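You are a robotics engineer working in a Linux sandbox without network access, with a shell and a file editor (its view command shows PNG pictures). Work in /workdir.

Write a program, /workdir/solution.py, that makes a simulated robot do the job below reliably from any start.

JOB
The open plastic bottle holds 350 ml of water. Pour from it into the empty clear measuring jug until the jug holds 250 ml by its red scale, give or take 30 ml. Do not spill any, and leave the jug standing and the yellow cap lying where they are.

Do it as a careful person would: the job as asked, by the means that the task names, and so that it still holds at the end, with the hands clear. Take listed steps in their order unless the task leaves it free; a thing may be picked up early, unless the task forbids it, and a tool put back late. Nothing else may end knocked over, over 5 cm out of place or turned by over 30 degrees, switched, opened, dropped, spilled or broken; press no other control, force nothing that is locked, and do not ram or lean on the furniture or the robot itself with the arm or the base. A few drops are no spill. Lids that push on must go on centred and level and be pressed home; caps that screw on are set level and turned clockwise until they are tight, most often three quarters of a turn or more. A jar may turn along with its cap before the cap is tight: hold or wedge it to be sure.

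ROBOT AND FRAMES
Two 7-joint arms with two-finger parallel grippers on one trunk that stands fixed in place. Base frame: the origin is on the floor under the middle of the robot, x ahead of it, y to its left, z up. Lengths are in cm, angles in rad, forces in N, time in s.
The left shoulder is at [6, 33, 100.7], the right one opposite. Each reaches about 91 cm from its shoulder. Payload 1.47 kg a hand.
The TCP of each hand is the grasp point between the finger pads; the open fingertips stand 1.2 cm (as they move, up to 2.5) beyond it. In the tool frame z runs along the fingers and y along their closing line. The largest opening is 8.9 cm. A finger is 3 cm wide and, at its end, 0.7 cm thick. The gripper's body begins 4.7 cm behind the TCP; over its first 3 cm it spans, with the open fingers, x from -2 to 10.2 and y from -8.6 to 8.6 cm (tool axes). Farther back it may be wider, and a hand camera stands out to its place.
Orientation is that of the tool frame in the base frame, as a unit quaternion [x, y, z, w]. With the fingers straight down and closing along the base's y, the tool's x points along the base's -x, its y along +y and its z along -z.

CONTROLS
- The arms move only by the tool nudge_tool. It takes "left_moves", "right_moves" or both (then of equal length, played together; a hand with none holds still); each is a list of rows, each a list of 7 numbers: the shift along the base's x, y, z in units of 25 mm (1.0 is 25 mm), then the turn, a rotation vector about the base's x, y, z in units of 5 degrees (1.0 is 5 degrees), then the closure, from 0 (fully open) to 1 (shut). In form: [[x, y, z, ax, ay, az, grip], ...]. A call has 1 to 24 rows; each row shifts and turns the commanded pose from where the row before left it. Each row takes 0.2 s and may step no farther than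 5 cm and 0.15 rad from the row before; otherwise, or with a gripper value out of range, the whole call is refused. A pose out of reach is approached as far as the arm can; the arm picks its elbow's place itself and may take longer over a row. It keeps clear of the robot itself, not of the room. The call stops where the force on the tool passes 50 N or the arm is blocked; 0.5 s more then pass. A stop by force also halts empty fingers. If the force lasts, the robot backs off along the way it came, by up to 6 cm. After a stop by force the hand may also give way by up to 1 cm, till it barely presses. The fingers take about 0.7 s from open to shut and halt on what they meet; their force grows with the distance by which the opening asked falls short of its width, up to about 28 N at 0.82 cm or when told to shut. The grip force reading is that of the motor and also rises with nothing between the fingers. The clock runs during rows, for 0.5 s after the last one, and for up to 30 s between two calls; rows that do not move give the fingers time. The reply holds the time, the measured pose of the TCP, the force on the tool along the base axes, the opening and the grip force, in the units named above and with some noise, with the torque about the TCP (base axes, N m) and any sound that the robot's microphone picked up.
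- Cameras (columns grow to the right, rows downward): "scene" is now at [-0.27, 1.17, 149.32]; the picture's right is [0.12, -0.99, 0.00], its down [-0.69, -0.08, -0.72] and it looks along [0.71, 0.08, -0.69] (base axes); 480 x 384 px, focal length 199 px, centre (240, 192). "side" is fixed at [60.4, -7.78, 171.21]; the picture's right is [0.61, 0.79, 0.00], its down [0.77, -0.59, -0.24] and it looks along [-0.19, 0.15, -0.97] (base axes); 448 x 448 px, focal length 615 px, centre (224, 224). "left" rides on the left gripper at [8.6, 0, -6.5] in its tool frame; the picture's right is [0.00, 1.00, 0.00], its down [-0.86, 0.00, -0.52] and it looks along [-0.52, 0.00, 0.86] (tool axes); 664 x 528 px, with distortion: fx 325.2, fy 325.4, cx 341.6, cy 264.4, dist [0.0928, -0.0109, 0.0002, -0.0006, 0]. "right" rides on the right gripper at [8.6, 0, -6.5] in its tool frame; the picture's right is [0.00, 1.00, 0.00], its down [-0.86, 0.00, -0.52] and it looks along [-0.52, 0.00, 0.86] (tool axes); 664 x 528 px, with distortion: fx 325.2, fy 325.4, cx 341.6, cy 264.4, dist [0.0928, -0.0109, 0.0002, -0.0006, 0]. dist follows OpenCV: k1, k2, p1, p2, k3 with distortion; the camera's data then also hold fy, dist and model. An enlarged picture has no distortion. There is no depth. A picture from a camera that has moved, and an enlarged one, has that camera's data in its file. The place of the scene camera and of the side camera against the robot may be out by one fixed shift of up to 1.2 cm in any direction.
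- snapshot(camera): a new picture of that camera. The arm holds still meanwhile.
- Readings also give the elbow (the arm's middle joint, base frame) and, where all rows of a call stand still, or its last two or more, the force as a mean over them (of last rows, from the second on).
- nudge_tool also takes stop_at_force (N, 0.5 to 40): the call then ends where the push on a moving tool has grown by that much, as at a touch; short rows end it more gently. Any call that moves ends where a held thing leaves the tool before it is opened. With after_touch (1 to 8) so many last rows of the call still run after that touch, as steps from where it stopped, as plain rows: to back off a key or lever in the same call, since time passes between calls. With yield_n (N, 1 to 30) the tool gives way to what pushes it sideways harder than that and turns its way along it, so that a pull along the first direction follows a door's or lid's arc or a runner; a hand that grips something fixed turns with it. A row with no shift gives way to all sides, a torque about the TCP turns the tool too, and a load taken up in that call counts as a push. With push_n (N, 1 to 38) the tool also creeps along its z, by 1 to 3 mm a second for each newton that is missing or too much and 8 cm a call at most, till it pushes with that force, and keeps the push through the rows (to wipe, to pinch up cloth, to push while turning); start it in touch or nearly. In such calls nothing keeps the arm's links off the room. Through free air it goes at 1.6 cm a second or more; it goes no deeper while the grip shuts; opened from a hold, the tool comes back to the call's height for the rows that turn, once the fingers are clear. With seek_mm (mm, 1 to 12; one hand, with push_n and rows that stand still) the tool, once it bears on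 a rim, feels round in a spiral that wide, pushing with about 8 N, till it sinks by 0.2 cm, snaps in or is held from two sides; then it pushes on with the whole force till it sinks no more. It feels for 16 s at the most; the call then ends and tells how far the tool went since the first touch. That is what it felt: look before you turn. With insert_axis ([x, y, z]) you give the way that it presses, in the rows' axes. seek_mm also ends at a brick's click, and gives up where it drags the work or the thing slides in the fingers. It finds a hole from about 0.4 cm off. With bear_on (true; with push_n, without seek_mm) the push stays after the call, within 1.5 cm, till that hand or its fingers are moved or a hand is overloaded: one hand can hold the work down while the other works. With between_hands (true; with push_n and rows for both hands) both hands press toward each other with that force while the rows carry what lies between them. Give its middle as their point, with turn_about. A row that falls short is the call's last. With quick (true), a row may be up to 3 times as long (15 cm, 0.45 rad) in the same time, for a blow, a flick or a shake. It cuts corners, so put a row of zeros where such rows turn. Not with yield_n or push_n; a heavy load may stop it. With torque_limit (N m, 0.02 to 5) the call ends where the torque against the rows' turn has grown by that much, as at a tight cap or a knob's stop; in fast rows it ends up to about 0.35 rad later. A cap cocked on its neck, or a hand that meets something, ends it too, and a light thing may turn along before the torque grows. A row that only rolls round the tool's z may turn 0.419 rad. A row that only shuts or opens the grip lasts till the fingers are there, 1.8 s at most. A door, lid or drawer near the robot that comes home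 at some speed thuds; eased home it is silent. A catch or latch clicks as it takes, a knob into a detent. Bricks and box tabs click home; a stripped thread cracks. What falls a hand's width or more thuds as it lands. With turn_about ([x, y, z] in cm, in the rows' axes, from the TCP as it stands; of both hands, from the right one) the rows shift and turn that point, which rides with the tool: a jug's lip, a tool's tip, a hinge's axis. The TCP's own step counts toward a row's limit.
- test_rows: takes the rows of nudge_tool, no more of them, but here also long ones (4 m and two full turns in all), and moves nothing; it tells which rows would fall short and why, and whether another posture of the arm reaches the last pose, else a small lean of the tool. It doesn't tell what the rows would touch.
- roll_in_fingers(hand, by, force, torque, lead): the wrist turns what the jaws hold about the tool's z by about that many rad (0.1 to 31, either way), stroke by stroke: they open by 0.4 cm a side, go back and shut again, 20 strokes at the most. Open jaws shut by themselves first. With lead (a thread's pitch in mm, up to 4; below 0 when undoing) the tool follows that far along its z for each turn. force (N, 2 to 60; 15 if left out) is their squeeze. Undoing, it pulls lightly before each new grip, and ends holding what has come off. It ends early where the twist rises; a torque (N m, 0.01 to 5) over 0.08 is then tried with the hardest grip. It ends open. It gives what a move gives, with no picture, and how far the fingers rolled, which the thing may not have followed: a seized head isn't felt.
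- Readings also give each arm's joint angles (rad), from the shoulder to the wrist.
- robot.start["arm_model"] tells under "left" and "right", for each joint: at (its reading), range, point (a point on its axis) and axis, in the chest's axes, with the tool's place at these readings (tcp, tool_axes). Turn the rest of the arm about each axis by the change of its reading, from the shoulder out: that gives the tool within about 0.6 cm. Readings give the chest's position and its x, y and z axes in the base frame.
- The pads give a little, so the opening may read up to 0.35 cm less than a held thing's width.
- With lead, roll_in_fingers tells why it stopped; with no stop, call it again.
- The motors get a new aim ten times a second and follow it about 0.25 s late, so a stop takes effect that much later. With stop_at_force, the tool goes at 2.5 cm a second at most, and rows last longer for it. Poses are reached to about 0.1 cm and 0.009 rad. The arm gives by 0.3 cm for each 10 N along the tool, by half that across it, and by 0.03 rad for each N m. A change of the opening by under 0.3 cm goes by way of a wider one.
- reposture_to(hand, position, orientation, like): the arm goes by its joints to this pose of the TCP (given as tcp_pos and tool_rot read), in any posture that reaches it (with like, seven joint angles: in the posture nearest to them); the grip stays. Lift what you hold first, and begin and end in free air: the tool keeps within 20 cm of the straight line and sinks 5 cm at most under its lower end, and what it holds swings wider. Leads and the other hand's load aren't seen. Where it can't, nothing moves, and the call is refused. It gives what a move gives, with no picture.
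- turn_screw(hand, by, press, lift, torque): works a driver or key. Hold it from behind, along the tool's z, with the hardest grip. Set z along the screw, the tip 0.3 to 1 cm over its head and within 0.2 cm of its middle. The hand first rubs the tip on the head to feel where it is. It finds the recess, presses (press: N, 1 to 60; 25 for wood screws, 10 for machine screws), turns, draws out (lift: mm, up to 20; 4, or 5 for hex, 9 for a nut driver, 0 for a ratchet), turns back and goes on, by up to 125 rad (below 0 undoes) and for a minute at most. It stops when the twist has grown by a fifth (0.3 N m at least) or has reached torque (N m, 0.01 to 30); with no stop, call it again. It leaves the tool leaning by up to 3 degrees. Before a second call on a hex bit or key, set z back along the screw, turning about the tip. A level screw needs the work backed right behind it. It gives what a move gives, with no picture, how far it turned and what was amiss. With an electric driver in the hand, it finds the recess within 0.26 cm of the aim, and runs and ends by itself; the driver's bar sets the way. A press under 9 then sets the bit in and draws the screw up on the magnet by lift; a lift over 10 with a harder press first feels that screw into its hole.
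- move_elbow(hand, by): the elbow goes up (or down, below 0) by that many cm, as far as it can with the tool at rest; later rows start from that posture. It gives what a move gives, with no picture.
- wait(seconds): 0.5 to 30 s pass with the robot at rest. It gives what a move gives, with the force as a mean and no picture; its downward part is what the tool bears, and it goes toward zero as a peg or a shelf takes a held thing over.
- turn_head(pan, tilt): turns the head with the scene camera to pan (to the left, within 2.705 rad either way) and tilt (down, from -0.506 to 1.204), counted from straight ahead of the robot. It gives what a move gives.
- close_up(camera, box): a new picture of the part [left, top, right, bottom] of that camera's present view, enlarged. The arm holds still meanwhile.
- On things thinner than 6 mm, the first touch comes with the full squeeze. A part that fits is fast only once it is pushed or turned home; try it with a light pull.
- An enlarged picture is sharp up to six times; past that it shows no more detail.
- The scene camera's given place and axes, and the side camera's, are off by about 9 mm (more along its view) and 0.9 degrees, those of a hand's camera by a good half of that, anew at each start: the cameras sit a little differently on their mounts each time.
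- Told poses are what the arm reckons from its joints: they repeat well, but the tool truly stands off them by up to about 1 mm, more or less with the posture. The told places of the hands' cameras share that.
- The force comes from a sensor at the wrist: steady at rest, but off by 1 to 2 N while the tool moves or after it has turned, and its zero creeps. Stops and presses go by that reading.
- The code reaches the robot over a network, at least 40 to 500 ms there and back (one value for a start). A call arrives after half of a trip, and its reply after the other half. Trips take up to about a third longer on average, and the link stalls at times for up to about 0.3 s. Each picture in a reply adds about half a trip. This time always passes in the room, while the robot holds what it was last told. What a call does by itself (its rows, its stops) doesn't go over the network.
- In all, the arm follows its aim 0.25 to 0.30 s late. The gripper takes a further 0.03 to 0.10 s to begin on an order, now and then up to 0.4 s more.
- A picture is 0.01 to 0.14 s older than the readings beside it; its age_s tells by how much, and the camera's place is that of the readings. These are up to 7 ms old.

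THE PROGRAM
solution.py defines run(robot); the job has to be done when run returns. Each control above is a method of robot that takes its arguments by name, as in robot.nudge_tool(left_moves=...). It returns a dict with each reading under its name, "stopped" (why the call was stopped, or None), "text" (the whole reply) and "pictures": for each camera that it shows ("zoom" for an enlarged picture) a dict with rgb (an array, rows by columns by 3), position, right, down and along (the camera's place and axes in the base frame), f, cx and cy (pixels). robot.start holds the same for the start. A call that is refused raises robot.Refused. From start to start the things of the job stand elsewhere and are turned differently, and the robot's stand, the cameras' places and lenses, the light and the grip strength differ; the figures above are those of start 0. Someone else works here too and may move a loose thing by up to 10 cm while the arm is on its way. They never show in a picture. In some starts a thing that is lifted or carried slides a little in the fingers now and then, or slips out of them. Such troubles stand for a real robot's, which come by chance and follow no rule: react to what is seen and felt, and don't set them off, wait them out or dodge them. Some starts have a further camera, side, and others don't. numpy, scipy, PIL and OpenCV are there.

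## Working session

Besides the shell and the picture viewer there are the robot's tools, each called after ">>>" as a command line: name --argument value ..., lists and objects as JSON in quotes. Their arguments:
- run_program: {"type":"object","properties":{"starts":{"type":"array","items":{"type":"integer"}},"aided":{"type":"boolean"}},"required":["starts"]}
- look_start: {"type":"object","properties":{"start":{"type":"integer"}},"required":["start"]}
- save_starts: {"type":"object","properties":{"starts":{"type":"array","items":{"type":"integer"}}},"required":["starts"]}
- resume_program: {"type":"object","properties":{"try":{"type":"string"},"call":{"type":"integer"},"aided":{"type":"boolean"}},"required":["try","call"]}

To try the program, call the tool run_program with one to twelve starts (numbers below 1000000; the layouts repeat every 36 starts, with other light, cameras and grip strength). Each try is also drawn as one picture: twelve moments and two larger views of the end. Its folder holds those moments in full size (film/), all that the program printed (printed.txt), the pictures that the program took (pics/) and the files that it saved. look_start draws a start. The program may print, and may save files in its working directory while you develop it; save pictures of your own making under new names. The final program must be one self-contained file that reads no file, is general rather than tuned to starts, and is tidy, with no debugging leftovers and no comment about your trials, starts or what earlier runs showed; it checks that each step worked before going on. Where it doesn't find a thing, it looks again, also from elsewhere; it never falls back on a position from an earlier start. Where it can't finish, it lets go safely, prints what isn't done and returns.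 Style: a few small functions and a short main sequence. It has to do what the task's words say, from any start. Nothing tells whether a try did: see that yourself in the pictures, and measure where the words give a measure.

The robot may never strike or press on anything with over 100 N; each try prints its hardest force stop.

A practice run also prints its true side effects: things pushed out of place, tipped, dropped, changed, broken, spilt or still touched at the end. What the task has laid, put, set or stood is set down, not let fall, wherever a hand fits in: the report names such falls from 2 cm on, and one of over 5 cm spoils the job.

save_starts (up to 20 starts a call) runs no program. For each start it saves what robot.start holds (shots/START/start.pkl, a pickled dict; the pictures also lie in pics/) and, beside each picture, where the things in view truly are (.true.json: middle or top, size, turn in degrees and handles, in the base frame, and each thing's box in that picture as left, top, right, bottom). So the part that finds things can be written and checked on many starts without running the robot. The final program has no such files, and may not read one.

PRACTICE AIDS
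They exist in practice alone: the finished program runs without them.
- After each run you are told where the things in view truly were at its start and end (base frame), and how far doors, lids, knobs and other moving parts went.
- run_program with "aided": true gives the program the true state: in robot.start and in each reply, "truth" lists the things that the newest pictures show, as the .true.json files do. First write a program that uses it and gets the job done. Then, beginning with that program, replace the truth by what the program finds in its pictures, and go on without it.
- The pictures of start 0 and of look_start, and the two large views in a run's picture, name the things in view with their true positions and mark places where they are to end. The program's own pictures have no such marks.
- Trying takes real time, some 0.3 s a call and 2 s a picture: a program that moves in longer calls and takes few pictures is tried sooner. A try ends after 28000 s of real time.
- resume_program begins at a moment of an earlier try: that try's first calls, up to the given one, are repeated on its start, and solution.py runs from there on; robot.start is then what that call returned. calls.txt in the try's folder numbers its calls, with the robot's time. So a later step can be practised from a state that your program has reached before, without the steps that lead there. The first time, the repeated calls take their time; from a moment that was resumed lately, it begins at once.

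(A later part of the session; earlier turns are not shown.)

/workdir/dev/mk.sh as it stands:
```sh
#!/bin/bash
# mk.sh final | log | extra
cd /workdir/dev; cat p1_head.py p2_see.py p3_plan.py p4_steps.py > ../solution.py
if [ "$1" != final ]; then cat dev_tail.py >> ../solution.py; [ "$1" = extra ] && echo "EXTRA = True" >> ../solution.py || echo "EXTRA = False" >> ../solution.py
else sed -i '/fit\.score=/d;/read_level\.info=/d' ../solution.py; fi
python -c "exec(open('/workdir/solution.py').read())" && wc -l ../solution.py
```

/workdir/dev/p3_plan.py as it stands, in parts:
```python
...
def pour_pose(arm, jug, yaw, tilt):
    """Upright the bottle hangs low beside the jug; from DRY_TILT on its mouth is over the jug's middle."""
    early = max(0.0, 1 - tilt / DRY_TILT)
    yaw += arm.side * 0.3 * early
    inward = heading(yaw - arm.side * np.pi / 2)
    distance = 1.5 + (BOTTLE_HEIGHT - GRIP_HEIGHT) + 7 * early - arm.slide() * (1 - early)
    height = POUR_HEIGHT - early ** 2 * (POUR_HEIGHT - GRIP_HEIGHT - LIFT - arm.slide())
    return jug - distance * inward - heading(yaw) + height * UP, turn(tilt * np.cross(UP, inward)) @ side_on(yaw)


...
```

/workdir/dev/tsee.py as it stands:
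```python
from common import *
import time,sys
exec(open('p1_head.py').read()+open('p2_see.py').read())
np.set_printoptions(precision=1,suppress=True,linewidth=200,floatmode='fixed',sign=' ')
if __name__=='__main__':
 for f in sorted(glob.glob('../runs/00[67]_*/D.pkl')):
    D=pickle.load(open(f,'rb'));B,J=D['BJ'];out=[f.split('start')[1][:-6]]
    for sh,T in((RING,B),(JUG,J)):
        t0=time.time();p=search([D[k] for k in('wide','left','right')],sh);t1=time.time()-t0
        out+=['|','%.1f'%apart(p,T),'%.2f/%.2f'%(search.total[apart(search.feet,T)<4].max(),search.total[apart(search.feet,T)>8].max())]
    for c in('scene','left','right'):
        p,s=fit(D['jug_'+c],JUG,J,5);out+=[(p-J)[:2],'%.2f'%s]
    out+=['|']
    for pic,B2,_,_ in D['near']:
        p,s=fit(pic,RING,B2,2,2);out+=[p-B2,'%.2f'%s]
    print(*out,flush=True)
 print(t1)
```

```bash
cd /workdir/dev; cat p2_see.py
```

```text
# ---------------------------------------------------------------- seeing

CAMERA_AXES = ("right", "down", "along")


def project(picture, points):
    """Pixel (column, row) of points of the base frame."""
    local = (points - picture["position"]) @ np.column_stack([picture[key] for key in CAMERA_AXES])
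    flat = local[..., :2] / np.maximum(local[..., 2:], 1.0)
    if "dist" in picture:
        square = np.minimum((flat ** 2).sum(-1, keepdims=True), 3.0)
        flat = flat * (1 + square * (picture["dist"][0] + square * picture["dist"][1]))
    return flat * [picture["f"], picture.get("fy", picture["f"])] + [picture["cx"], picture["cy"]]


def in_frame(picture, origin, axes):
    """The picture, with its camera's place and axes told in another frame."""
    return {**picture, "position": (picture["position"] - origin) @ axes,
            **{key: picture[key] @ axes for key in CAMERA_AXES}}


def pixels_per_cm(picture, points):
    return picture["f"] / np.maximum((points - picture["position"]) @ picture["along"], 1.0)


def sample(image, pixels):
    return map_coordinates(image, [pixels[..., 1], pixels[..., 0]], order=1, cval=np.nan)


def darkness(picture):
    return -np.log(picture["rgb"].mean(2) + 8)


def greenness(picture):
    red, green, _ = np.moveaxis(np.log(picture["rgb"] + 8.0), 2, 0)
    return 2.5 * (green - red)


def tint(picture):
    """The clear jug and its water make what lies behind them a little greener, and mostly darker."""
    return greenness(picture) + 0.15 * darkness(picture)


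def yellowness(picture):
    red, green, blue = np.moveaxis(picture["rgb"].astype(float), 2, 0)
    return np.maximum(green - blue - 0.7 * abs(red - green), 0) / (green + 40)


def on_circle(feet, angles, radius, height):
    """Points at these angles on a circle above each foot."""
    return feet[:, None] + np.stack(np.broadcast_arrays(radius * np.cos(angles), radius * np.sin(angles), height), -1)


def cone_outline(lower, upper, feet, eye):
    """Outline of an open truncated cone, given by the radius and height of both its ends."""
    (r0, h0), (r1, h1) = lower, upper
    sight = eye - feet
    near = bearing(sight.T)[:, None]
    flank = np.arccos(np.clip((r0 + max(r1 - r0, 0) * sight[:, 2] / (h1 - h0)) / apart(eye, feet), 0, 0.9))[:, None]
    arc, line = np.linspace(-1, 1, 13), np.linspace(0, 1, 9 if h1 - h0 > r0 else 4)
    rise = r0 + line * (r1 - r0), h0 + line * (h1 - h0)
    return [on_circle(feet, near + flank * arc, r0, h0),
            on_circle(feet, near + flank, *rise),
            on_circle(feet, near + np.pi + (np.pi - flank) * arc, r1, h1),
            on_circle(feet, near - flank * arc, r1 - 0.1, h1),
            on_circle(feet, near - flank, *rise)[:, ::-1]]


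def finger_outline(tcps, _eye):
    """Outline of the open fingers' ends, in the tool frame."""
    corners = np.array([[1.4, 5.2, -0.3], [1.4, 5.2, 1.25], [1.3, 4.44, 1.2], [-1.4, 4.44, 1.2], [-1.4, 4.44, -1.3]])
    edge = np.vstack([np.linspace(a, b, 4, endpoint=False) for a, b in zip(corners, corners[1:])])
    return [tcps[:, None] + edge, tcps[:, None] + edge[::-1] * [1, -1, 1]]


# A thing is known by its outline: the curves, for each trial place, that have its inside on their left.
# The inside stands out in one measure of colour, by a contrast between faint and strong; a clear thing
# is also known by its sharp edges. Height is that of its middle above its foot, grain the size of its
# finest features, enough the likeness that counts.
Shape = namedtuple("Shape", "outline height grain measure faint strong enough clear", defaults=[False])
JUG = Shape(partial(cone_outline, (5.0, 0.1), (6.0, JUG_HEIGHT)),
            JUG_HEIGHT / 2, 0.4, tint, 0.03, 0.35, 0.34, True)
RING = Shape(partial(cone_outline, (1.58, RING_HEIGHT - 0.25), (1.54, RING_HEIGHT + 0.25)),
             RING_HEIGHT, 0.2, yellowness, 0.15, 5.0, 0.33)
FINGERS = Shape(finger_outline, 0.0, 0.2, darkness, 0.7, 9.0, 0.6)


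def pieces(picture, curves):
    """Middle and direction, in the picture, of each piece of the curves."""
    pixels = project(picture, curves)
    along = np.diff(pixels, axis=1)
    return pixels[:, :-1] + along / 2, np.arctan2(along[..., 1], along[..., 0])


def contrast(picture, image, curves, reach):
    """By how much the image is higher left of each piece of the curves than right of it, reach cm away."""
    middle, angle = pieces(picture, curves)
    left = np.stack([np.sin(angle), -np.cos(angle)], -1)
    left *= np.maximum(reach * pixels_per_cm(picture, curves[:, :1]), 1.5)[..., None]
    return np.nan_to_num(sample(image, middle + left) - sample(image, middle - left))


def fine_edges(picture, length):
    """For each of 16 directions, how plainly (0 to 1) each pixel lies on a sharp edge of about that length."""
    image = darkness(picture).astype(np.float32)
    image -= cv2.GaussianBlur(image, (0, 0), 6)
    x, y = np.meshgrid(*[np.arange(-int(2 * length), int(2 * length) + 1)] * 2)
    edges = []
    for angle in np.arange(16) * np.pi / 16:
        along, across = x * np.cos(angle) + y * np.sin(angle), y * np.cos(angle) - x * np.sin(angle)
        kernel = across * np.exp(-(across / 1.8) ** 2 / 2 - (along / length) ** 2 / 2)
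        edges.append(abs(cv2.filter2D(image, -1, kernel / abs(kernel).sum())))
    clutter = 3 * cv2.GaussianBlur(np.mean(edges, axis=0), (0, 0), length) + 0.001
    return [edge ** 2 / (edge ** 2 + clutter ** 2) for edge in edges]


def sharpness(picture, outline, scale, reach):
    """How much of each outline runs within reach cm of a sharp edge, whichever side of it is the darker."""
    slack = int(0.6 * max(reach, 0.17) * scale)
    edges = np.array([cv2.blur(cv2.dilate(edge, np.ones((2 * slack + 1,) * 2)), (slack | 1,) * 2)
                      for edge in fine_edges(picture, max(0.7 * scale, 3))])
    middle, angle = map(np.hstack, zip(*(pieces(picture, curves) for curves in outline)))
    return map_coordinates(edges, [np.round(angle * 16 / np.pi) % 16, middle[..., 1], middle[..., 0]], order=0).mean(1)


def likeness(picture, shape, feet, reach):
    """How well (up to 1) the picture shows the shape standing at each foot, to within reach cm."""
    outline, scale = shape.outline(feet, picture["position"]), np.median(pixels_per_cm(picture, feet + shape.height * UP))
    image = cv2.GaussianBlur(shape.measure(picture), (0, 0), max(0.5 * reach * scale, 0.9))
    steps = np.hstack([contrast(picture, image, curves, reach) for curves in outline])
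    score = np.mean(steps / np.hypot(steps, shape.faint) / (1 + (steps / shape.strong) ** 2), axis=1)
    return 0.4 * score + 0.6 * sharpness(picture, outline, scale, reach) if shape.clear else score


def lattice(*ticks):
    return np.stack(np.meshgrid(*ticks, indexing="ij"), -1)


def fit(picture, shape, foot, span, within="table"):
    """The shape's foot, sought up to span cm away: on the table, across the view or in space. None if unseen."""
    ways = np.array([picture["right"], picture["down"], 2 * unit(foot + shape.height * UP - picture["position"])])
    ways = {"table": np.eye(3)[:2], "view": ways[:2], "space": ways}[within]
    for step in (shape.grain, 0.09, 0.03):
        ticks = np.arange(-round(span / step), round(span / step) + 1) * step
        feet = foot + lattice(*[ticks] * len(ways)).reshape(-1, len(ways)) @ ways
        scores = likeness(picture, shape, feet, max(step, 0.08))
        foot, span = feet[scores.argmax()], 1.5 * step
    fit.score=scores.max();fit.foot=foot
    return foot if scores.max() > shape.enough else None


def search(pictures, shape):
    """The place on the table where the pictures, though slightly out of register, best agree on the shape."""
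    step = 2.5 * shape.grain
    feet = lattice(np.arange(22, 108, step), np.arange(-50, 45, step), [TABLE_Z])[:, :, 0]
    total = 0
    for picture in pictures:
        scores = likeness(picture, shape, feet.reshape(-1, 3), 0.7 * step).reshape(feet.shape[:2])
        total = total + maximum_filter(scores, int(4 / step) + 1) + 0.2 * scores
    return feet.reshape(-1, 3)[total.argmax()]


def read_level(picture, jug):
    """The ml on the jug's scale, from how high the water's edge runs above that of the base; None if hidden."""
    images = [cv2.GaussianBlur(measure(picture), (0, 0), 0.9) for measure in (darkness, greenness)]
    front, heights = bearing(picture["position"] - jug), np.arange(-1.0, 6.0, 0.03)
    offsets = lattice(np.linspace(-0.3, 0.3, 5), heights).reshape(-1, 2) @ [heading(front + np.pi / 2), UP]

    def edge(radius, side=0.0, above=0.0, either_way=False):
        """Strength of an arc on the jug's wall, for each sideways shift and height."""
        angles, radii = front + side + np.linspace(-0.9, 0.9, 61), radius + JUG_FLARE * offsets[:, 2:]
        arcs = on_circle(jug + offsets, angles, radii, above)
        darker, greener = (contrast(picture, image, arcs, 0.1) for image in images)
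        steps = greener + abs(darker) if either_way else 0.45 * greener + 1.2 * darker   # the red print cancels out
        return np.mean(steps / np.hypot(steps, 0.15), axis=1).reshape(-1, len(heights))

    base = (edge(5.0, either_way=True) + edge(4.8, above=SCALE_HEIGHTS[0], either_way=True)) * (heights < 1.0)
    water = (edge(4.78) + maximum_filter(edge(4.78, side=np.pi), (1, 41))) * (heights > 1.3)   # it may rock a little
    shift = (base.max(1) + water.max(1)).argmax()
    height = heights[water[shift].argmax()] - heights[base[shift].argmax()]
    read_level.info=shift,heights[base[shift].argmax()],base.max(),water.max(),height
    if water.max() < 0.7:
        return 0.0 if base.max() > 0.6 else None
    return np.interp(height, SCALE_HEIGHTS, SCALE_ML) if base.max() > 0.8 else None


class Camera:
    """A camera at rest: one whole picture tells where to enlarge, and things at known places set its aim right."""

    def __init__(self, robot, name):
        self.robot, self.name, self.aim = robot, name, np.eye(3)
        self.view = robot.snapshot(camera=name)["pictures"][name]

    def aimed(self, picture):
        return {**picture, **{key: self.aim @ picture[key] for key in CAMERA_AXES}}

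    def register(self, seen, known):
        eye = self.view["position"]
        self.aim = turn(np.cross(unit(seen - eye), unit(known - eye))) @ self.aim

    def zoom(self, middle, radius):
        centre, half = project(self.aimed(self.view), middle), radius * pixels_per_cm(self.view, middle)
        box = np.clip([centre - half, centre + half], 0, self.view["rgb"].shape[1::-1]).astype(int)
        if min(box[1] - box[0]) < 20:
            return self.robot.snapshot(camera=self.name)["pictures"][self.name]
        return self.robot.close_up(camera=self.name, box=box.ravel().tolist())["pictures"]["zoom"]

    def find(self, shape, foot, span):
        """Where the shape stands, up to span cm from foot; None if it isn't seen."""
        return fit(self.aimed(self.zoom(foot + shape.height * UP, span + 9)), shape, foot, span)


def hand_picture(arm, picture=None):
    """A picture from the hand, the camera's place set right by where it has shown the open fingers."""
    picture, (tcp, axes) = picture or Camera(arm.robot, arm.name).view, arm.pose()
    if arm.mount_error is None and not arm.closure:
        arm.mount_error = fit(in_frame(picture, tcp, axes), FINGERS, np.zeros(3), 1.2, "space")
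    return picture if arm.mount_error is None else {**picture, "position": picture["position"] - axes @ arm.mount_error}


def see_hold(arm):
    """Note where the held bottle's ring is: it comes down into the hand's view only if the bottle slides."""
    picture = in_frame(hand_picture(arm), *arm.grip_frame())
    if np.mean(yellowness(picture) > 0.3) > 0.002:
        foot = fit(picture, RING._replace(enough=0.45), np.array([1.8, 0.0, -GRIP_HEIGHT - 3.6]), 3.0, "space")
        if foot is not None:
            arm.ring = foot + RING_HEIGHT * UP
```

```bash
cd /workdir/dev; mkdir -p bak5; cp p?_*.py bak5/; sed -i 's/distance = 1.5 + (BOTTLE_HEIGHT - GRIP_HEIGHT) + 7 \* early/distance = BOTTLE_HEIGHT - GRIP_HEIGHT + 8.5 * early/' p3_plan.py; grep -n "distance =" p3_plan.py; ./mk.sh log; cat mc.py | head -40; cat d1.py; python - <<'E'
for l in (28,29,22,14,19,10,11,4,3,21,27,33): print(5040+l, (5040+l)%36, end='; ')
E
```

```text
46:    distance = BOTTLE_HEIGHT - GRIP_HEIGHT + 8.5 * early - arm.slide() * (1 - early)
908 ../solution.py
from rp import *
import sys
from multiprocessing import Pool
E=float(sys.argv[1])
def one(s):
    T=load(s)[1];A=mkarms(s);B=on_table(np.array(T['water bottle']['centre']));J=on_table(np.array(T['measuring jug']['centre']))-1.45*heading(np.radians(T['measuring jug']['yaw']))
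    out=[]
    for a in np.arange(6)*np.pi/3:
        e=E*heading(a)
        try: p=plan_job(A,B+e,J+e);out.append('%s%.1f'%(p[1].name[0],p[0]))
        except Trouble: out.append('FAIL')
    return s,out
for s,o in Pool(2).imap(one,eval(sys.argv[2])): print(s,*o,flush=True)
from tsee import *
ims=[]
for f in sorted(sum([glob.glob(f'../runs/{r}_*/log.pkl') for r in sys.argv[2:]],[])):
    P=pickle.load(open(f,'rb'));L=P['log'];n,meta,J=P['levels'][-3];pic={**meta,'rgb':L[n][2]['pictures']['zoom']['rgb']}
    im=pic['rgb'];h=im.shape[0];im=im[int(.38*h):].astype(float);lo,hi=np.percentile(im,[3,99]);im=(np.clip((im-lo)/(hi-lo)*.8+.15,0,1)*255).astype(np.uint8)
    im=cv2.resize(im,(300,150),interpolation=cv2.INTER_AREA);cv2.putText(im,f[8:-8],(5,12),0,.45,(255,0,0),1);ims.append(im)
sheet(ims,6,sys.argv[1])
5068 28; 5069 29; 5062 22; 5054 14; 5059 19; 5050 10; 5051 11; 5044 4; 5043 3; 5061 21; 5067 27; 5073 33; 
```

```bash
cd /workdir/dev; time python mc.py 2 'range(36)'
```

```text
0 r0.1 r0.2 r0.3 r0.9 r0.9 r0.2
1 l1.6 l1.7 l1.8 r1.0 r0.9 r1.5
2 l0.6 l0.7 l0.8 l0.8 l0.6 l0.6
3 r5.9 r5.0 r1.3 r0.2 r0.5 r3.1
4 r0.1 r0.1 r0.2 r0.3 r0.3 r0.2
5 l0.3 l0.3 l0.3 l0.3 l0.3 l0.3
6 r0.2 r0.1 r0.1 r0.0 r0.0 r0.0
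7 r1.0 r1.0 r1.2 r1.4 r1.5 r1.2
8 r0.6 r0.6 r0.4 r0.1 r0.1 r0.2
9 l1.6 l1.7 r1.3 r0.4 r0.2 r0.7
10 r0.7 r0.6 l0.7 l0.7 r1.1 r1.1
11 r7.1 r6.2 r2.5 r0.8 r0.9 r3.2
12 l0.3 l0.3 r0.1 r0.1 r0.0 r0.1
13 l1.2 l1.2 l1.2 r1.1 r0.9 l1.3
14 l0.7 l0.4 l0.3 l0.3 l0.3 l0.7
15 r0.3 r0.3 r0.4 r0.4 r0.5 r0.4
16 r0.6 l0.5 l0.4 l0.4 l0.5 r0.6
17 l0.4 l0.3 l0.3 r0.3 r0.2 l0.3
18 r0.5 r0.5 r0.6 r0.7 l0.6 l0.6
19 l0.8 l0.4 l0.4 r0.4 r0.5 l0.7
20 r1.5 r1.5 l1.8 r2.3 r2.4 r2.0
21 r0.8 r0.7 r0.1 r0.0 r0.0 r0.4
22 l0.3 l0.3 l0.3 l0.3 l0.3 l0.3
23 r0.7 r0.7 r0.4 r0.3 r0.3 r0.5
24 l0.4 l0.4 l0.5 l0.6 l0.6 l0.5
25 l0.3 l0.3 l0.3 l0.3 l0.3 l0.3
26 l0.5 l0.4 l0.3 l0.3 l0.4 l0.7
27 r0.3 r0.3 l0.3 l0.3 l0.3 l0.3
28 l0.7 l0.6 l0.3 l0.3 l0.3 l0.7
29 r0.0 r0.1 r0.0 r0.0 r0.0 r0.0
30 l0.6 l0.6 l0.6 l0.5 l0.5 l0.6
31 l1.1 l1.1 l1.1 r0.6 r0.6 l0.7
32 l0.3 l0.7 l0.7 l0.3 l0.3 l0.3
33 r0.8 r0.7 r0.2 r0.0 r0.0 r0.4
34 l0.6 l0.6 l0.4 l0.5 l0.5 l0.5
35 l0.7 l1.1 l1.1 l0.7 l0.7 l0.7
real	1m54.413s
user	3m34.115s
sys	0m0.289s
```

>>> run_program --starts '[5068,5069,5062,5054,5059,5050,5051,5044,5043,5061,5067,5073]'

```text
start 5068: the program ran to its end; ended at 266 s after 201 calls; force stops 0; side effects: none; picture: runs/024_start5068/film.png
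truly, at the start (base frame, cm): water bottle middle [64.4, -2.5, 85.6], turned 45.0 degrees; measuring jug middle [90.3, 12.9, 82.2], turned 49.0 degrees
truly, at the end (base frame, cm): water bottle middle [64.7, -3.0, 85.6], turned 44.0 degrees; measuring jug middle [90.3, 12.9, 82.2], turned 49.0 degrees
 15   8.7 plan_job left cost 0.65 yaw -0.54 [65.06 -2.78] [89.98 11.37]
Trouble: the bottle has slid 3.1 cm in the fingers.
Done: the jug was last seen to hold 250 ml of the 250 ml asked for.
levels 208 210 227 236 238 243 250 q4 1.17 FINAL 250 252 245

start 5069: the program ran to its end; ended at 157 s after 146 calls; force stops 0; side effects: none; picture: runs/024_start5069/film.png
truly, at the start (base frame, cm): water bottle middle [58.1, 0.6, 85.6], turned 85.0 degrees; measuring jug middle [75.3, 12.3, 82.2], turned -103.0 degrees
truly, at the end (base frame, cm): water bottle middle [58.2, 0.5, 85.6], turned 84.0 degrees; measuring jug middle [75.3, 12.3, 82.2], turned -103.0 degrees
 15   7.2 plan_job right cost 0.00 yaw 0.56 [59.06  0.05] [76.64 13.3 ]
Done: the jug was last seen to hold 245 ml of the 250 ml asked for.
levels 129 161 199 206 238 243 245 q4 1.16 FINAL 252 260 250

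start 5062: the program ran to its end; ended at 221 s after 193 calls; force stops 0; side effects: none; picture: runs/024_start5062/film.png
truly, at the start (base frame, cm): water bottle middle [50.3, -15.8, 85.6], turned -66.0 degrees; measuring jug middle [80.3, 2.7, 82.2], turned 51.0 degrees
truly, at the end (base frame, cm): water bottle middle [50.5, -15.9, 85.6], turned -66.0 degrees; measuring jug middle [80.3, 2.7, 82.2], turned 51.0 degrees
 15   8.6 plan_job left cost 0.30 yaw -0.82 [ 51.62 -15.76] [80.9   1.88]
Done: the jug was last seen to hold 248 ml of the 250 ml asked for.
levels 180 196 227 234 238 245 248 q4 1.48 FINAL 250 248 248

start 5054: the program ran to its end; ended at 186 s after 185 calls; force stops 0; side effects: none; picture: runs/024_start5054/film.png
truly, at the start (base frame, cm): water bottle middle [63.3, 4.9, 85.6], turned 143.0 degrees; measuring jug middle [89.6, 13.3, 82.2], turned -90.0 degrees
truly, at the end (base frame, cm): water bottle middle [63.5, 4.9, 85.6], turned 143.0 degrees; measuring jug middle [89.6, 13.3, 82.2], turned -90.0 degrees
 15   7.9 plan_job left cost 0.61 yaw -0.45 [64.24  5.08] [90.72 14.97]
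Done: the jug was last seen to hold 255 ml of the 250 ml asked for.
levels 196 222 231 234 241 245 255 q4 1.06 FINAL 257 255 260

start 5059: the program ran to its end; ended at 208 s after 190 calls; force stops 0; side effects: none; picture: runs/024_start5059/film.png
truly, at the start (base frame, cm): water bottle middle [71.3, -4.0, 85.6], turned 167.0 degrees; measuring jug middle [85.2, 5.1, 82.2], turned 110.0 degrees
truly, at the end (base frame, cm): water bottle middle [71.5, -3.9, 85.6], turned 179.0 degrees; measuring jug middle [85.2, 5.1, 82.2], turned 110.0 degrees
 15   8.6 plan_job left cost 0.52 yaw -0.26 [72.14 -4.26] [86.8   3.54]
Done: the jug was last seen to hold 245 ml of the 250 ml asked for.
levels 171 208 215 224 241 245 245 q4 1.12 FINAL 248 250 279

start 5050: the program ran to its end; ended at 224 s after 193 calls; force stops 0; side effects: none; picture: runs/024_start5050/film.png
truly, at the start (base frame, cm): water bottle middle [64.5, 6.8, 85.6], turned 102.0 degrees; measuring jug middle [80.0, -18.7, 82.2], turned 37.0 degrees
truly, at the end (base frame, cm): water bottle middle [64.7, 6.7, 85.6], turned 109.0 degrees; measuring jug middle [80.0, -18.7, 82.2], turned 37.0 degrees
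 15   8.8 plan_job right cost 0.71 yaw 0.60 [64.49  6.91] [ 78.55 -19.2 ]
Done: the jug was last seen to hold 241 ml of the 250 ml asked for.
levels 168 199 222 229 241 243 241 q4 1.85 FINAL 248 250 243

start 5051: the program ran to its end; ended at 132 s after 132 calls; force stops 0; side effects: none; picture: runs/024_start5051/film.png
truly, at the start (base frame, cm): water bottle middle [89.0, -8.7, 85.6], turned 165.0 degrees; measuring jug middle [84.4, 11.9, 82.2], turned -82.0 degrees
truly, at the end (base frame, cm): water bottle middle [89.1, -8.7, 85.6], turned 166.0 degrees; measuring jug middle [84.4, 11.9, 82.2], turned -82.0 degrees
 15   7.6 plan_job right cost 2.97 yaw 0.28 [89.37 -9.09] [84.48 12.92]
Done: the jug was last seen to hold 250 ml of the 250 ml asked for.
levels 173 201 217 227 238 243 250 q4 0.70 FINAL 252 250 252

start 5044: the program ran to its end; ended at 183 s after 175 calls; force stops 0; side effects: none; picture: runs/024_start5044/film.png
truly, at the start (base frame, cm): water bottle middle [54.6, -6.4, 85.6], turned 68.0 degrees; measuring jug middle [72.9, 9.8, 82.2], turned -18.0 degrees; lid middle [60.6, -18.2, 75.6], turned -135.0 degrees
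truly, at the end (base frame, cm): water bottle middle [54.7, -6.3, 85.6], turned 62.0 degrees; measuring jug middle [72.9, 9.8, 82.2], turned -18.0 degrees
 15   7.5 plan_job right cost 0.16 yaw 0.24 [55.09 -6.69] [72.01 10.05]
Trouble: the bottle has slid 4.0 cm in the fingers.
Done: the jug was last seen to hold 255 ml of the 250 ml asked for.
levels 217 238 231 231 238 243 255 q4 1.52 FINAL 257 262 260

start 5043: the program ran to its end; ended at 211 s after 156 calls; force stops 0; side effects: none; picture: runs/024_start5043/film.png
truly, at the start (base frame, cm): water bottle middle [90.0, -8.7, 85.6], turned 100.0 degrees; measuring jug middle [70.5, 15.3, 82.2], turned 153.0 degrees
truly, at the end (base frame, cm): water bottle middle [90.3, -8.8, 85.6], turned 91.0 degrees; measuring jug middle [70.5, 15.3, 82.2], turned 153.0 degrees
 15   9.4 plan_job right cost 4.97 yaw 0.29 [91.26 -7.98] [72.12 16.03]
Done: the jug was last seen to hold 260 ml of the 250 ml asked for.
levels 238 234 238 241 241 250 260 q4 1.39 FINAL 260 265 262

start 5061: the program ran to its end; ended at 214 s after 175 calls; force stops 0; side effects: none; picture: runs/024_start5061/film.png
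truly, at the start (base frame, cm): water bottle middle [69.9, -34.7, 85.6], turned 103.0 degrees; measuring jug middle [88.2, -3.6, 82.2], turned 58.0 degrees
truly, at the end (base frame, cm): water bottle middle [69.9, -34.6, 85.6], turned 104.0 degrees; measuring jug middle [88.2, -3.6, 82.2], turned 58.0 degrees
 15   9.3 plan_job right cost 0.38 yaw -0.03 [ 70.85 -35.07] [88.08 -5.79]
Trouble: the bottle has slid 4.9 cm in the fingers.
Done: the jug was last seen to hold 252 ml of the 250 ml asked for.
levels 217 227 229 234 236 245 252 q4 1.01 FINAL 257 262 248

start 5067: the program ran to its end; ended at 278 s after 201 calls; force stops 0; side effects: none; picture: runs/024_start5067/film.png
truly, at the start (base frame, cm): water bottle middle [55.2, -20.6, 85.6], turned 19.0 degrees; measuring jug middle [77.9, 3.1, 82.2], turned -144.0 degrees; lid middle [54.1, -30.7, 75.6], turned -135.0 degrees
truly, at the end (base frame, cm): water bottle middle [55.6, -20.6, 85.6], turned 27.0 degrees; measuring jug middle [77.9, 3.1, 82.2], turned -144.0 degrees
 15   8.9 plan_job left cost 0.30 yaw -0.83 [ 55.47 -20.96] [80.02  3.81]
Done: the jug was last seen to hold 260 ml of the 250 ml asked for.
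levels 217 241 238 241 241 248 260 q4 1.52 FINAL 257 257 260

start 5073: the program ran to its end; ended at 146 s after 148 calls; force stops 0; side effects: none; picture: runs/024_start5073/film.png
truly, at the start (base frame, cm): water bottle middle [71.5, -27.5, 85.6], turned -59.0 degrees; measuring jug middle [86.0, -3.9, 82.2], turned -133.0 degrees
truly, at the end (base frame, cm): water bottle middle [71.6, -27.7, 85.6], turned -60.0 degrees; measuring jug middle [86.0, -3.9, 82.2], turned -133.0 degrees
 15   7.7 plan_job right cost 0.32 yaw 0.06 [ 71.73 -28.76] [87.32 -3.84]
Done: the jug was last seen to hold 250 ml of the 250 ml asked for.
levels 189 222 229 241 241 255 250 q4 1.09 FINAL 255 260 255
```

```bash
cd /workdir/dev; python gap.py 024; python d1.py ../pics/a.png 024
```

```text
024_start5043 3 (2.6, 55, 'right', 'hand', 5.96, 65) 
024_start5044 4 (2.8, 71, 'right', 'hand', 5.96, 62) 
024_start5050 10 (2.0, 76, 'right', 'hand', 5.92, 62) 
024_start5051 11 (2.6, 101, 'right', 'hand', 6.11, 65) 
024_start5054 14 (3.2, 70, 'left', 'hand', 5.96, 62) 
024_start5059 19 (2.1, 83, 'left', 'hand', 6.0, 78) 
024_start5061 21 (2.5, 71, 'right', 'hand', 5.89, 62) 
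024_start5062 22 (3.2, 76, 'left', 'hand', 6.0, 62) 
024_start5067 27 (2.5, 140, 'left', 'hand', 5.88, 62) 
024_start5068 28 (2.4, 93, 'left', 'hand', 5.88, 65) 
024_start5069 29 (2.3, 62, 'right', 'hand', 6.01, 78) 
024_start5073 33 (2.5, 59, 'right', 'hand', 6.12, 75) 
```

View /workdir/pics/a.png

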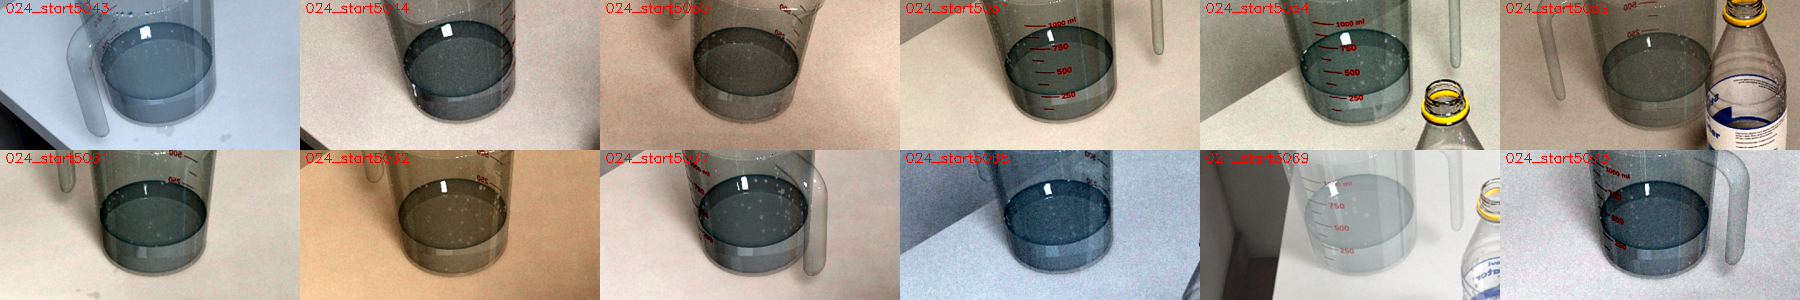

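```bash
cd /workdir/dev; cat d2.py; python d2.py 024s5043 024s5061; cat ../runs/024_start5043/log.txt | cut -c1-170 | sed -n 1,90p
```

```text
from tsee import *
ims=[]
for r in sys.argv[1:]:
    P=pickle.load(open(f'../runs/{r.replace("s","_start")}/log.pkl','rb'));L=P['log']
    lv=[l for l in P['levels'][:-4] if L[l[0]][1]['camera']=='scene']
    for n,meta,J in lv[4:6]+lv[-8:]:
        pic={**meta,'rgb':L[n][2]['pictures']['zoom']['rgb']};c=project(pic,J+11*UP).astype(int)
        im=cv2.getRectSubPix(pic['rgb'],(150,290),tuple(map(float,c))).astype(float);m=np.median(im);im=np.clip((im-m)*2.5+110,0,255).astype(np.uint8)
        im=cv2.resize(im,(190,367),interpolation=cv2.INTER_CUBIC);cv2.putText(im,f'{r}:{n}',(5,12),0,.45,(255,0,0),1);ims.append(im)
sheet(ims,10,'../pics/b.png')
  0   0.0 fit FING space 1.2 [ 0.67  0.33 -0.9 ] 0.82 
  1   2.3 fit FING space 1.2 [ 0.42  0.79 -1.31] 0.76 
 10   9.4 fit RING table 5 [90.1  -9.31 75.  ] 0.70 
 11   9.4 fit RING table 5 [89.54 -7.86 75.  ] 0.66 
 12   9.4 fit RING table 5 [93.53 -7.57 75.  ] 0.54 
 13   9.4 fit JUG table 5 [72.25 15.95 75.  ] 0.60 
 14   9.4 fit JUG table 5 [71.95 16.19 75.  ] 0.58 
 15   9.4 fit JUG table 5 [72.25 15.89 75.  ] 0.59 
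 15   9.4 plan_job right cost 4.97 yaw 0.29 [91.26 -7.98] [72.12 16.03]
 17  25.4 fit JUG table 12 [72.18 15.97 75.  ] 0.58 
 19  25.4 fit RING table 6 [89.92 -8.92 75.  ] 0.56 
 21  30.6 fit JUG table 12 [71.   15.06 75.  ] 0.62 
 22  30.6 fit RING space 1.4 [90.24 -8.93 75.1 ] 0.63 
 24  33.9 fit RING view 1.4 [90.34 -8.93 75.1 ] 0.61 
 28  40.0 see_hold [ 0.4  0.  10.4] 6.03 [ 1.8  2.2 -2.3] [89.77 -9.17 88.87] [ 0.23  1.35  0.13  0.89  0.02 -0.46 -0.14]
 29  40.0 fit JUG table 12 [71.   15.06 75.  ] 0.61 
 31  43.3 see_hold [ 0.4  0.  10.4] 6.03 [ 1.7  2.2 -2.5] [85.4 -7.5 89. ] [ 0.26  1.18  0.13  1.23  0.04 -0.64 -0.15]
 32  43.3 fit JUG table 12 [71.   15.06 75.  ] 0.59 
 34  46.6 see_hold [ 0.4  0.  10.4] 6.03 [ 1.6  2.  -2.9] [81.08 -6.06 88.82] [ 0.29  1.07  0.13  1.47  0.08 -0.76 -0.17]
 35  46.6 fit JUG table 12 [71.   15.06 75.  ] 0.61 
 37  49.7 see_hold [ 0.4  0.  10.4] 6.03 [ 1.8  2.7 -3.1] [76.76 -4.41 89.13] [ 0.33  0.98  0.14  1.66  0.13 -0.86 -0.18]
 38  49.7 fit JUG table 12 [71.   15.06 75.  ] 0.60 
 40  52.9 see_hold [ 0.4  0.  10.4] 6.03 [ 1.7  1.9 -2.6] [77.31 -2.43 91.8 ] [ 0.4   0.94  0.06  1.62  0.13 -0.79 -0.33]
 41  52.9 fit JUG table 12 [71.   15.06 75.  ] 0.60 
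 43  56.0 see_hold [ 0.4  0.  10.4] 6.03 [ 1.6  1.4 -2.8] [77.55 -0.67 94.07] [ 0.48  0.92 -0.04  1.59  0.13 -0.75 -0.49]
 44  56.0 fit JUG table 12 [71.06 15.06 75.  ] 0.60 
 46  59.4 see_hold [ 0.4  0.  10.4] 5.96 [ 1.7  1.4 -2.7] [77.61  1.48 95.8 ] [ 0.56  0.93 -0.13  1.55  0.12 -0.73 -0.64]
 47  59.4 fit JUG table 12 [71.   15.06 75.  ] 0.58 
 49  62.5 see_hold [ 0.4  0.  10.4] 5.96 [ 1.9  0.9 -2.5] [77.56  3.11 96.65] [ 0.62  0.95 -0.21  1.5   0.09 -0.73 -0.76]
 50  62.5 fit JUG table 12 [70.91 15.06 75.  ] 0.55 
 52  65.8 see_hold [ 0.4  0.  10.4] 5.96 [ 1.5  0.9 -2.7] [77.21  4.98 97.04] [ 0.68  0.99 -0.29  1.46  0.06 -0.75 -0.89]
 54  68.2 watch tilt 62.0 g 260 R [-0.01  0.53  0.31] 0.74 J [71.71 14.75 75.  ] 0.58 ml 0 [ 2.   -0.04  1.36  0.12  3.06]
 57  73.7 see_hold [ 0.4  0.  10.4] 5.96 [ 1.3  0.8 -2.3] [77.2   4.95 96.95] [ 0.73  1.03 -0.36  1.45  0.11 -0.78 -1.  ]
 58  73.7 watch tilt 70.7 g 243 R [-0.02 -0.01 -0.02] 0.69 J [71.8  14.84 75.  ] 0.60 ml 0 [ 2.   -0.16  1.36  0.17  3.75]
 61  80.0 see_hold [ 0.4  0.  10.4] 5.96 [ 1.5  0.4 -2.3] [77.23  4.98 96.99] [ 0.76  1.06 -0.42  1.43  0.12 -0.8  -1.08]
 62  80.0 watch tilt 78.1 g 249 R [-0.42  0.08 -0.31] 0.69 J [71.8  15.18 75.  ] 0.57 ml 0 [1.   0.23 1.37 0.13 5.76]
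 65  85.4 see_hold [ 0.4  0.  10.4] 5.96 [ 1.3  0.3 -2.4] [77.15  4.96 97.04] [ 0.77  1.07 -0.44  1.43  0.13 -0.81 -1.11]
 66  85.4 watch tilt 80.1 g 240 R [-0.02  0.02  0.01] 0.65 J [71.83 15.3  75.  ] 0.55 ml 0 [2.   0.26 1.42 0.14 5.19]
 69  90.9 see_hold [ 0.4  0.  10.4] 5.96 [ 1.3  0.4 -2.2] [77.29  5.02 97.  ] [ 0.78  1.08 -0.45  1.42  0.14 -0.81 -1.13]
 70  90.9 watch tilt 81.5 g 216 R [0. 0. 0.] 0.63 J [72.29 15.3  75.  ] 0.54 ml 0 [ 2.   -0.34  1.48  0.17  5.61]
 73  96.1 see_hold [ 0.4  0.  10.4] 5.96 [ 1.2  0.3 -2. ] [77.16  5.01 97.01] [ 0.79  1.09 -0.47  1.42  0.15 -0.82 -1.16]
 74  96.1 watch tilt 84.3 g 208 R [-0.   -0.02 -0.03] 0.63 J [72.22 15.42 75.  ] 0.54 ml 99 [ 2.   -0.31  1.56  0.83  1.62]
 77 101.6 see_hold [ 0.4  0.  10.4] 5.92 [ 1.2  0.2 -1.3] [77.24  4.91 97.02] [ 0.79  1.09 -0.48  1.42  0.15 -0.82 -1.18]
 78 101.6 watch tilt 85.9 g 149 R [-0.28  0.02 -0.29] 0.62 J [72.43 15.82 75.  ] 0.56 ml 108 [ 2.   -0.43  1.54  1.37  1.74]
 81 107.0 see_hold [ 0.4  0.  10.4] 5.92 [ 1.1  0.2 -1.1] [77.17  4.96 96.97] [ 0.8   1.11 -0.5   1.41  0.16 -0.83 -1.2 ]
 82 107.0 watch tilt 87.8 g 107 R [ 0.04 -0.02  0.01] 0.64 J [72.39 15.64 75.  ] 0.54 ml 155 [ 1.   -0.4   1.53  1.23  2.34]
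 85 112.0 see_hold [ 0.4  0.  10.4] 5.92 [ 1.1  0.  -0.5] [77.29  4.94 97.05] [ 0.81  1.12 -0.51  1.4   0.17 -0.84 -1.22]
 86 112.0 watch tilt 89.4 g 71 R [0. 0. 0.] 0.64 J [72.44 15.82 75.  ] 0.53 ml 171 [ 2.   -0.52  1.52  1.18  2.55]
 89 117.0 see_hold [ 0.4  0.  10.4] 5.92 [ 1.2  0.1 -0.4] [77.18  5.03 96.98] [ 0.81  1.11 -0.52  1.41  0.17 -0.83 -1.23]
 90 117.0 watch tilt 90.0 g 41 R [ 0.02 -0.    0.02] 0.65 J [72.38 15.94 75.  ] 0.52 ml 208 [ 3.   -0.49  1.54  1.23  3.03]
 93 122.2 see_hold [ 0.4  0.  10.4] 5.92 [ 0.9  0.  -0.3] [77.18  4.92 97.03] [ 0.81  1.13 -0.52  1.4   0.18 -0.85 -1.23]
 94 122.2 watch tilt 90.9 g 35 R [0. 0. 0.] 0.64 J [72.47 15.79 75.  ] 0.53 ml 229 [ 2.   -0.55  1.53  1.11  3.3 ]
 97 127.2 see_hold [ 0.4  0.  10.4] 5.92 [ 1.2 -0.2 -0.2] [77.2   5.03 96.99] [ 0.81  1.13 -0.52  1.4   0.18 -0.84 -1.24]
 98 127.2 watch tilt 91.2 g 8 R [0. 0. 0.] 0.65 J [72.44 15.79 75.  ] 0.57 ml 238 [ 2.   -0.52  1.55  1.54  3.42]
101 132.6 see_hold [ 0.4  0.  10.4] 5.92 [1.1 0.  0. ] [77.21  4.93 96.95] [ 0.81  1.13 -0.52  1.4   0.18 -0.84 -1.24]
102 132.6 watch tilt 91.2 g 16 R [-0.02  0.   -0.02] 0.66 J [72.37 15.85 75.  ] 0.55 ml 234 [ 2.   -0.49  1.51  1.72  3.36]
105 137.7 see_hold [ 0.4  0.  10.4] 5.92 [1.2 0.1 0.1] [77.24  5.02 97.03] [ 0.81  1.12 -0.52  1.4   0.15 -0.84 -1.23]
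106 137.7 watch tilt 91.6 g -2 R [-0.   -0.02 -0.04] 0.67 J [72.34 15.91 75.  ] 0.55 ml 238 [ 2.   -0.52  1.51  1.74  3.42]
109 142.8 see_hold [ 0.4  0.  10.4] 5.92 [ 1.2  0.1 -0.1] [77.21  4.94 97.02] [ 0.82  1.13 -0.53  1.4   0.18 -0.84 -1.24]
110 142.8 watch tilt 91.9 g 12 R [0.   0.02 0.04] 0.66 J [72.25 15.91 75.  ] 0.54 ml 241 [ 3.   -0.37  1.51  1.7   3.45]
113 148.0 see_hold [ 0.4  0.  10.4] 5.92 [ 1.2 -0.1  0.3] [77.21  4.93 97.02] [ 0.82  1.13 -0.53  1.4   0.18 -0.84 -1.24]
114 148.0 watch tilt 91.9 g -7 R [0. 0. 0.] 0.67 J [72.13 15.64 75.  ] 0.55 ml 241 [ 1.   -0.16  1.52  1.76  3.45]
117 153.0 see_hold [ 0.4  0.  10.4] 5.92 [1.1 0.  0.2] [77.23  5.05 96.94] [ 0.82  1.13 -0.53  1.39  0.18 -0.84 -1.25]
118 153.0 watch tilt 92.7 g -10 R [ 0.02 -0.02 -0.01] 0.65 J [72.13 15.88 75.  ] 0.55 ml 250 [ 2.   -0.28  1.53  1.75  3.57]
121 159.3 watch tilt 62.1 g -8 R [-0.08  0.15  0.03] 0.74 J [72.59 15.88 75.  ] 0.59 ml 260 [ 2.   -0.46  1.56  1.67  3.69]
123 165.2 see_hold [ 0.4  0.  10.4] 5.92 [ 1.7  2.  -0.1] [76.75 -4.44 88.95] [ 0.33  0.98  0.13  1.65  0.11 -0.87 -0.17]
124 165.2 fit JUG table 12 [72.56 15.76 75.  ] 0.56 
126 168.1 see_hold [ 0.4  0.  10.4] 5.92 [ 2.   2.1 -0.4] [76.75 -4.41 89.05] [ 0.33  0.98  0.13  1.66  0.11 -0.85 -0.17]
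127 168.1 fit JUG table 12 [72.62 15.79 75.  ] 0.56 
129 171.4 see_hold [ 0.4  0.  10.4] 5.92 [1.6 1.9 0.2] [81.11 -5.99 88.9 ] [ 0.29  1.07  0.12  1.47  0.06 -0.76 -0.14]
130 171.4 fit JUG table 12 [72.56 15.76 75.  ] 0.58 
132 174.5 see_hold [ 0.4  0.  10.4] 5.92 [ 1.8  2.2 -0.8] [85.4  -7.47 88.97] [ 0.27  1.18  0.11  1.23  0.06 -0.64 -0.14]
133 174.5 fit JUG table 12 [72.53 15.7  75.  ] 0.56 
135 177.6 see_hold [ 0.4  0.  10.4] 5.92 [ 1.7  2.4 -0.5] [89.78 -9.06 89.05] [ 0.23  1.36  0.13  0.89 -0.01 -0.46 -0.12]
136 177.6 see_hold [ 0.4  0.  10.4] 5.92 [ 1.7  2.4 -0.5] [89.78 -9.06 89.05] [ 0.23  1.36  0.13  0.89 -0.01 -0.46 -0.12]
   STOP 138 nudge_tool stopped in row 15 (right hand): the force on the tool changed by as much as was asked; the commanded pose now lies on the row's line, as far along 
148 195.9 fit RING table 5 [90.42 -9.4  75.  ] 0.70 
149 195.9 fit RING table 5 [89.84 -7.97 75.  ] 0.64 
150 195.9 fit RING table 5 [93.85 -7.68 75.  ] 0.54 
151 195.9 fit JUG table 5 [72.67 15.86 75.  ] 0.58 
152 195.9 fit JUG table 5 [72.37 15.83 75.  ] 0.58 
153 195.9 fit JUG table 5 [72.34 15.92 75.  ] 0.64 
154 195.9 fit JUG table 4 [72.4  15.81 75.  ] 0.57 
155 195.9 fit JUG table 4 [72.46 15.87 75.  ] 0.63 
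156 195.9 fit JUG table 4 [72.4  15.84 75.  ] 0.70 
```

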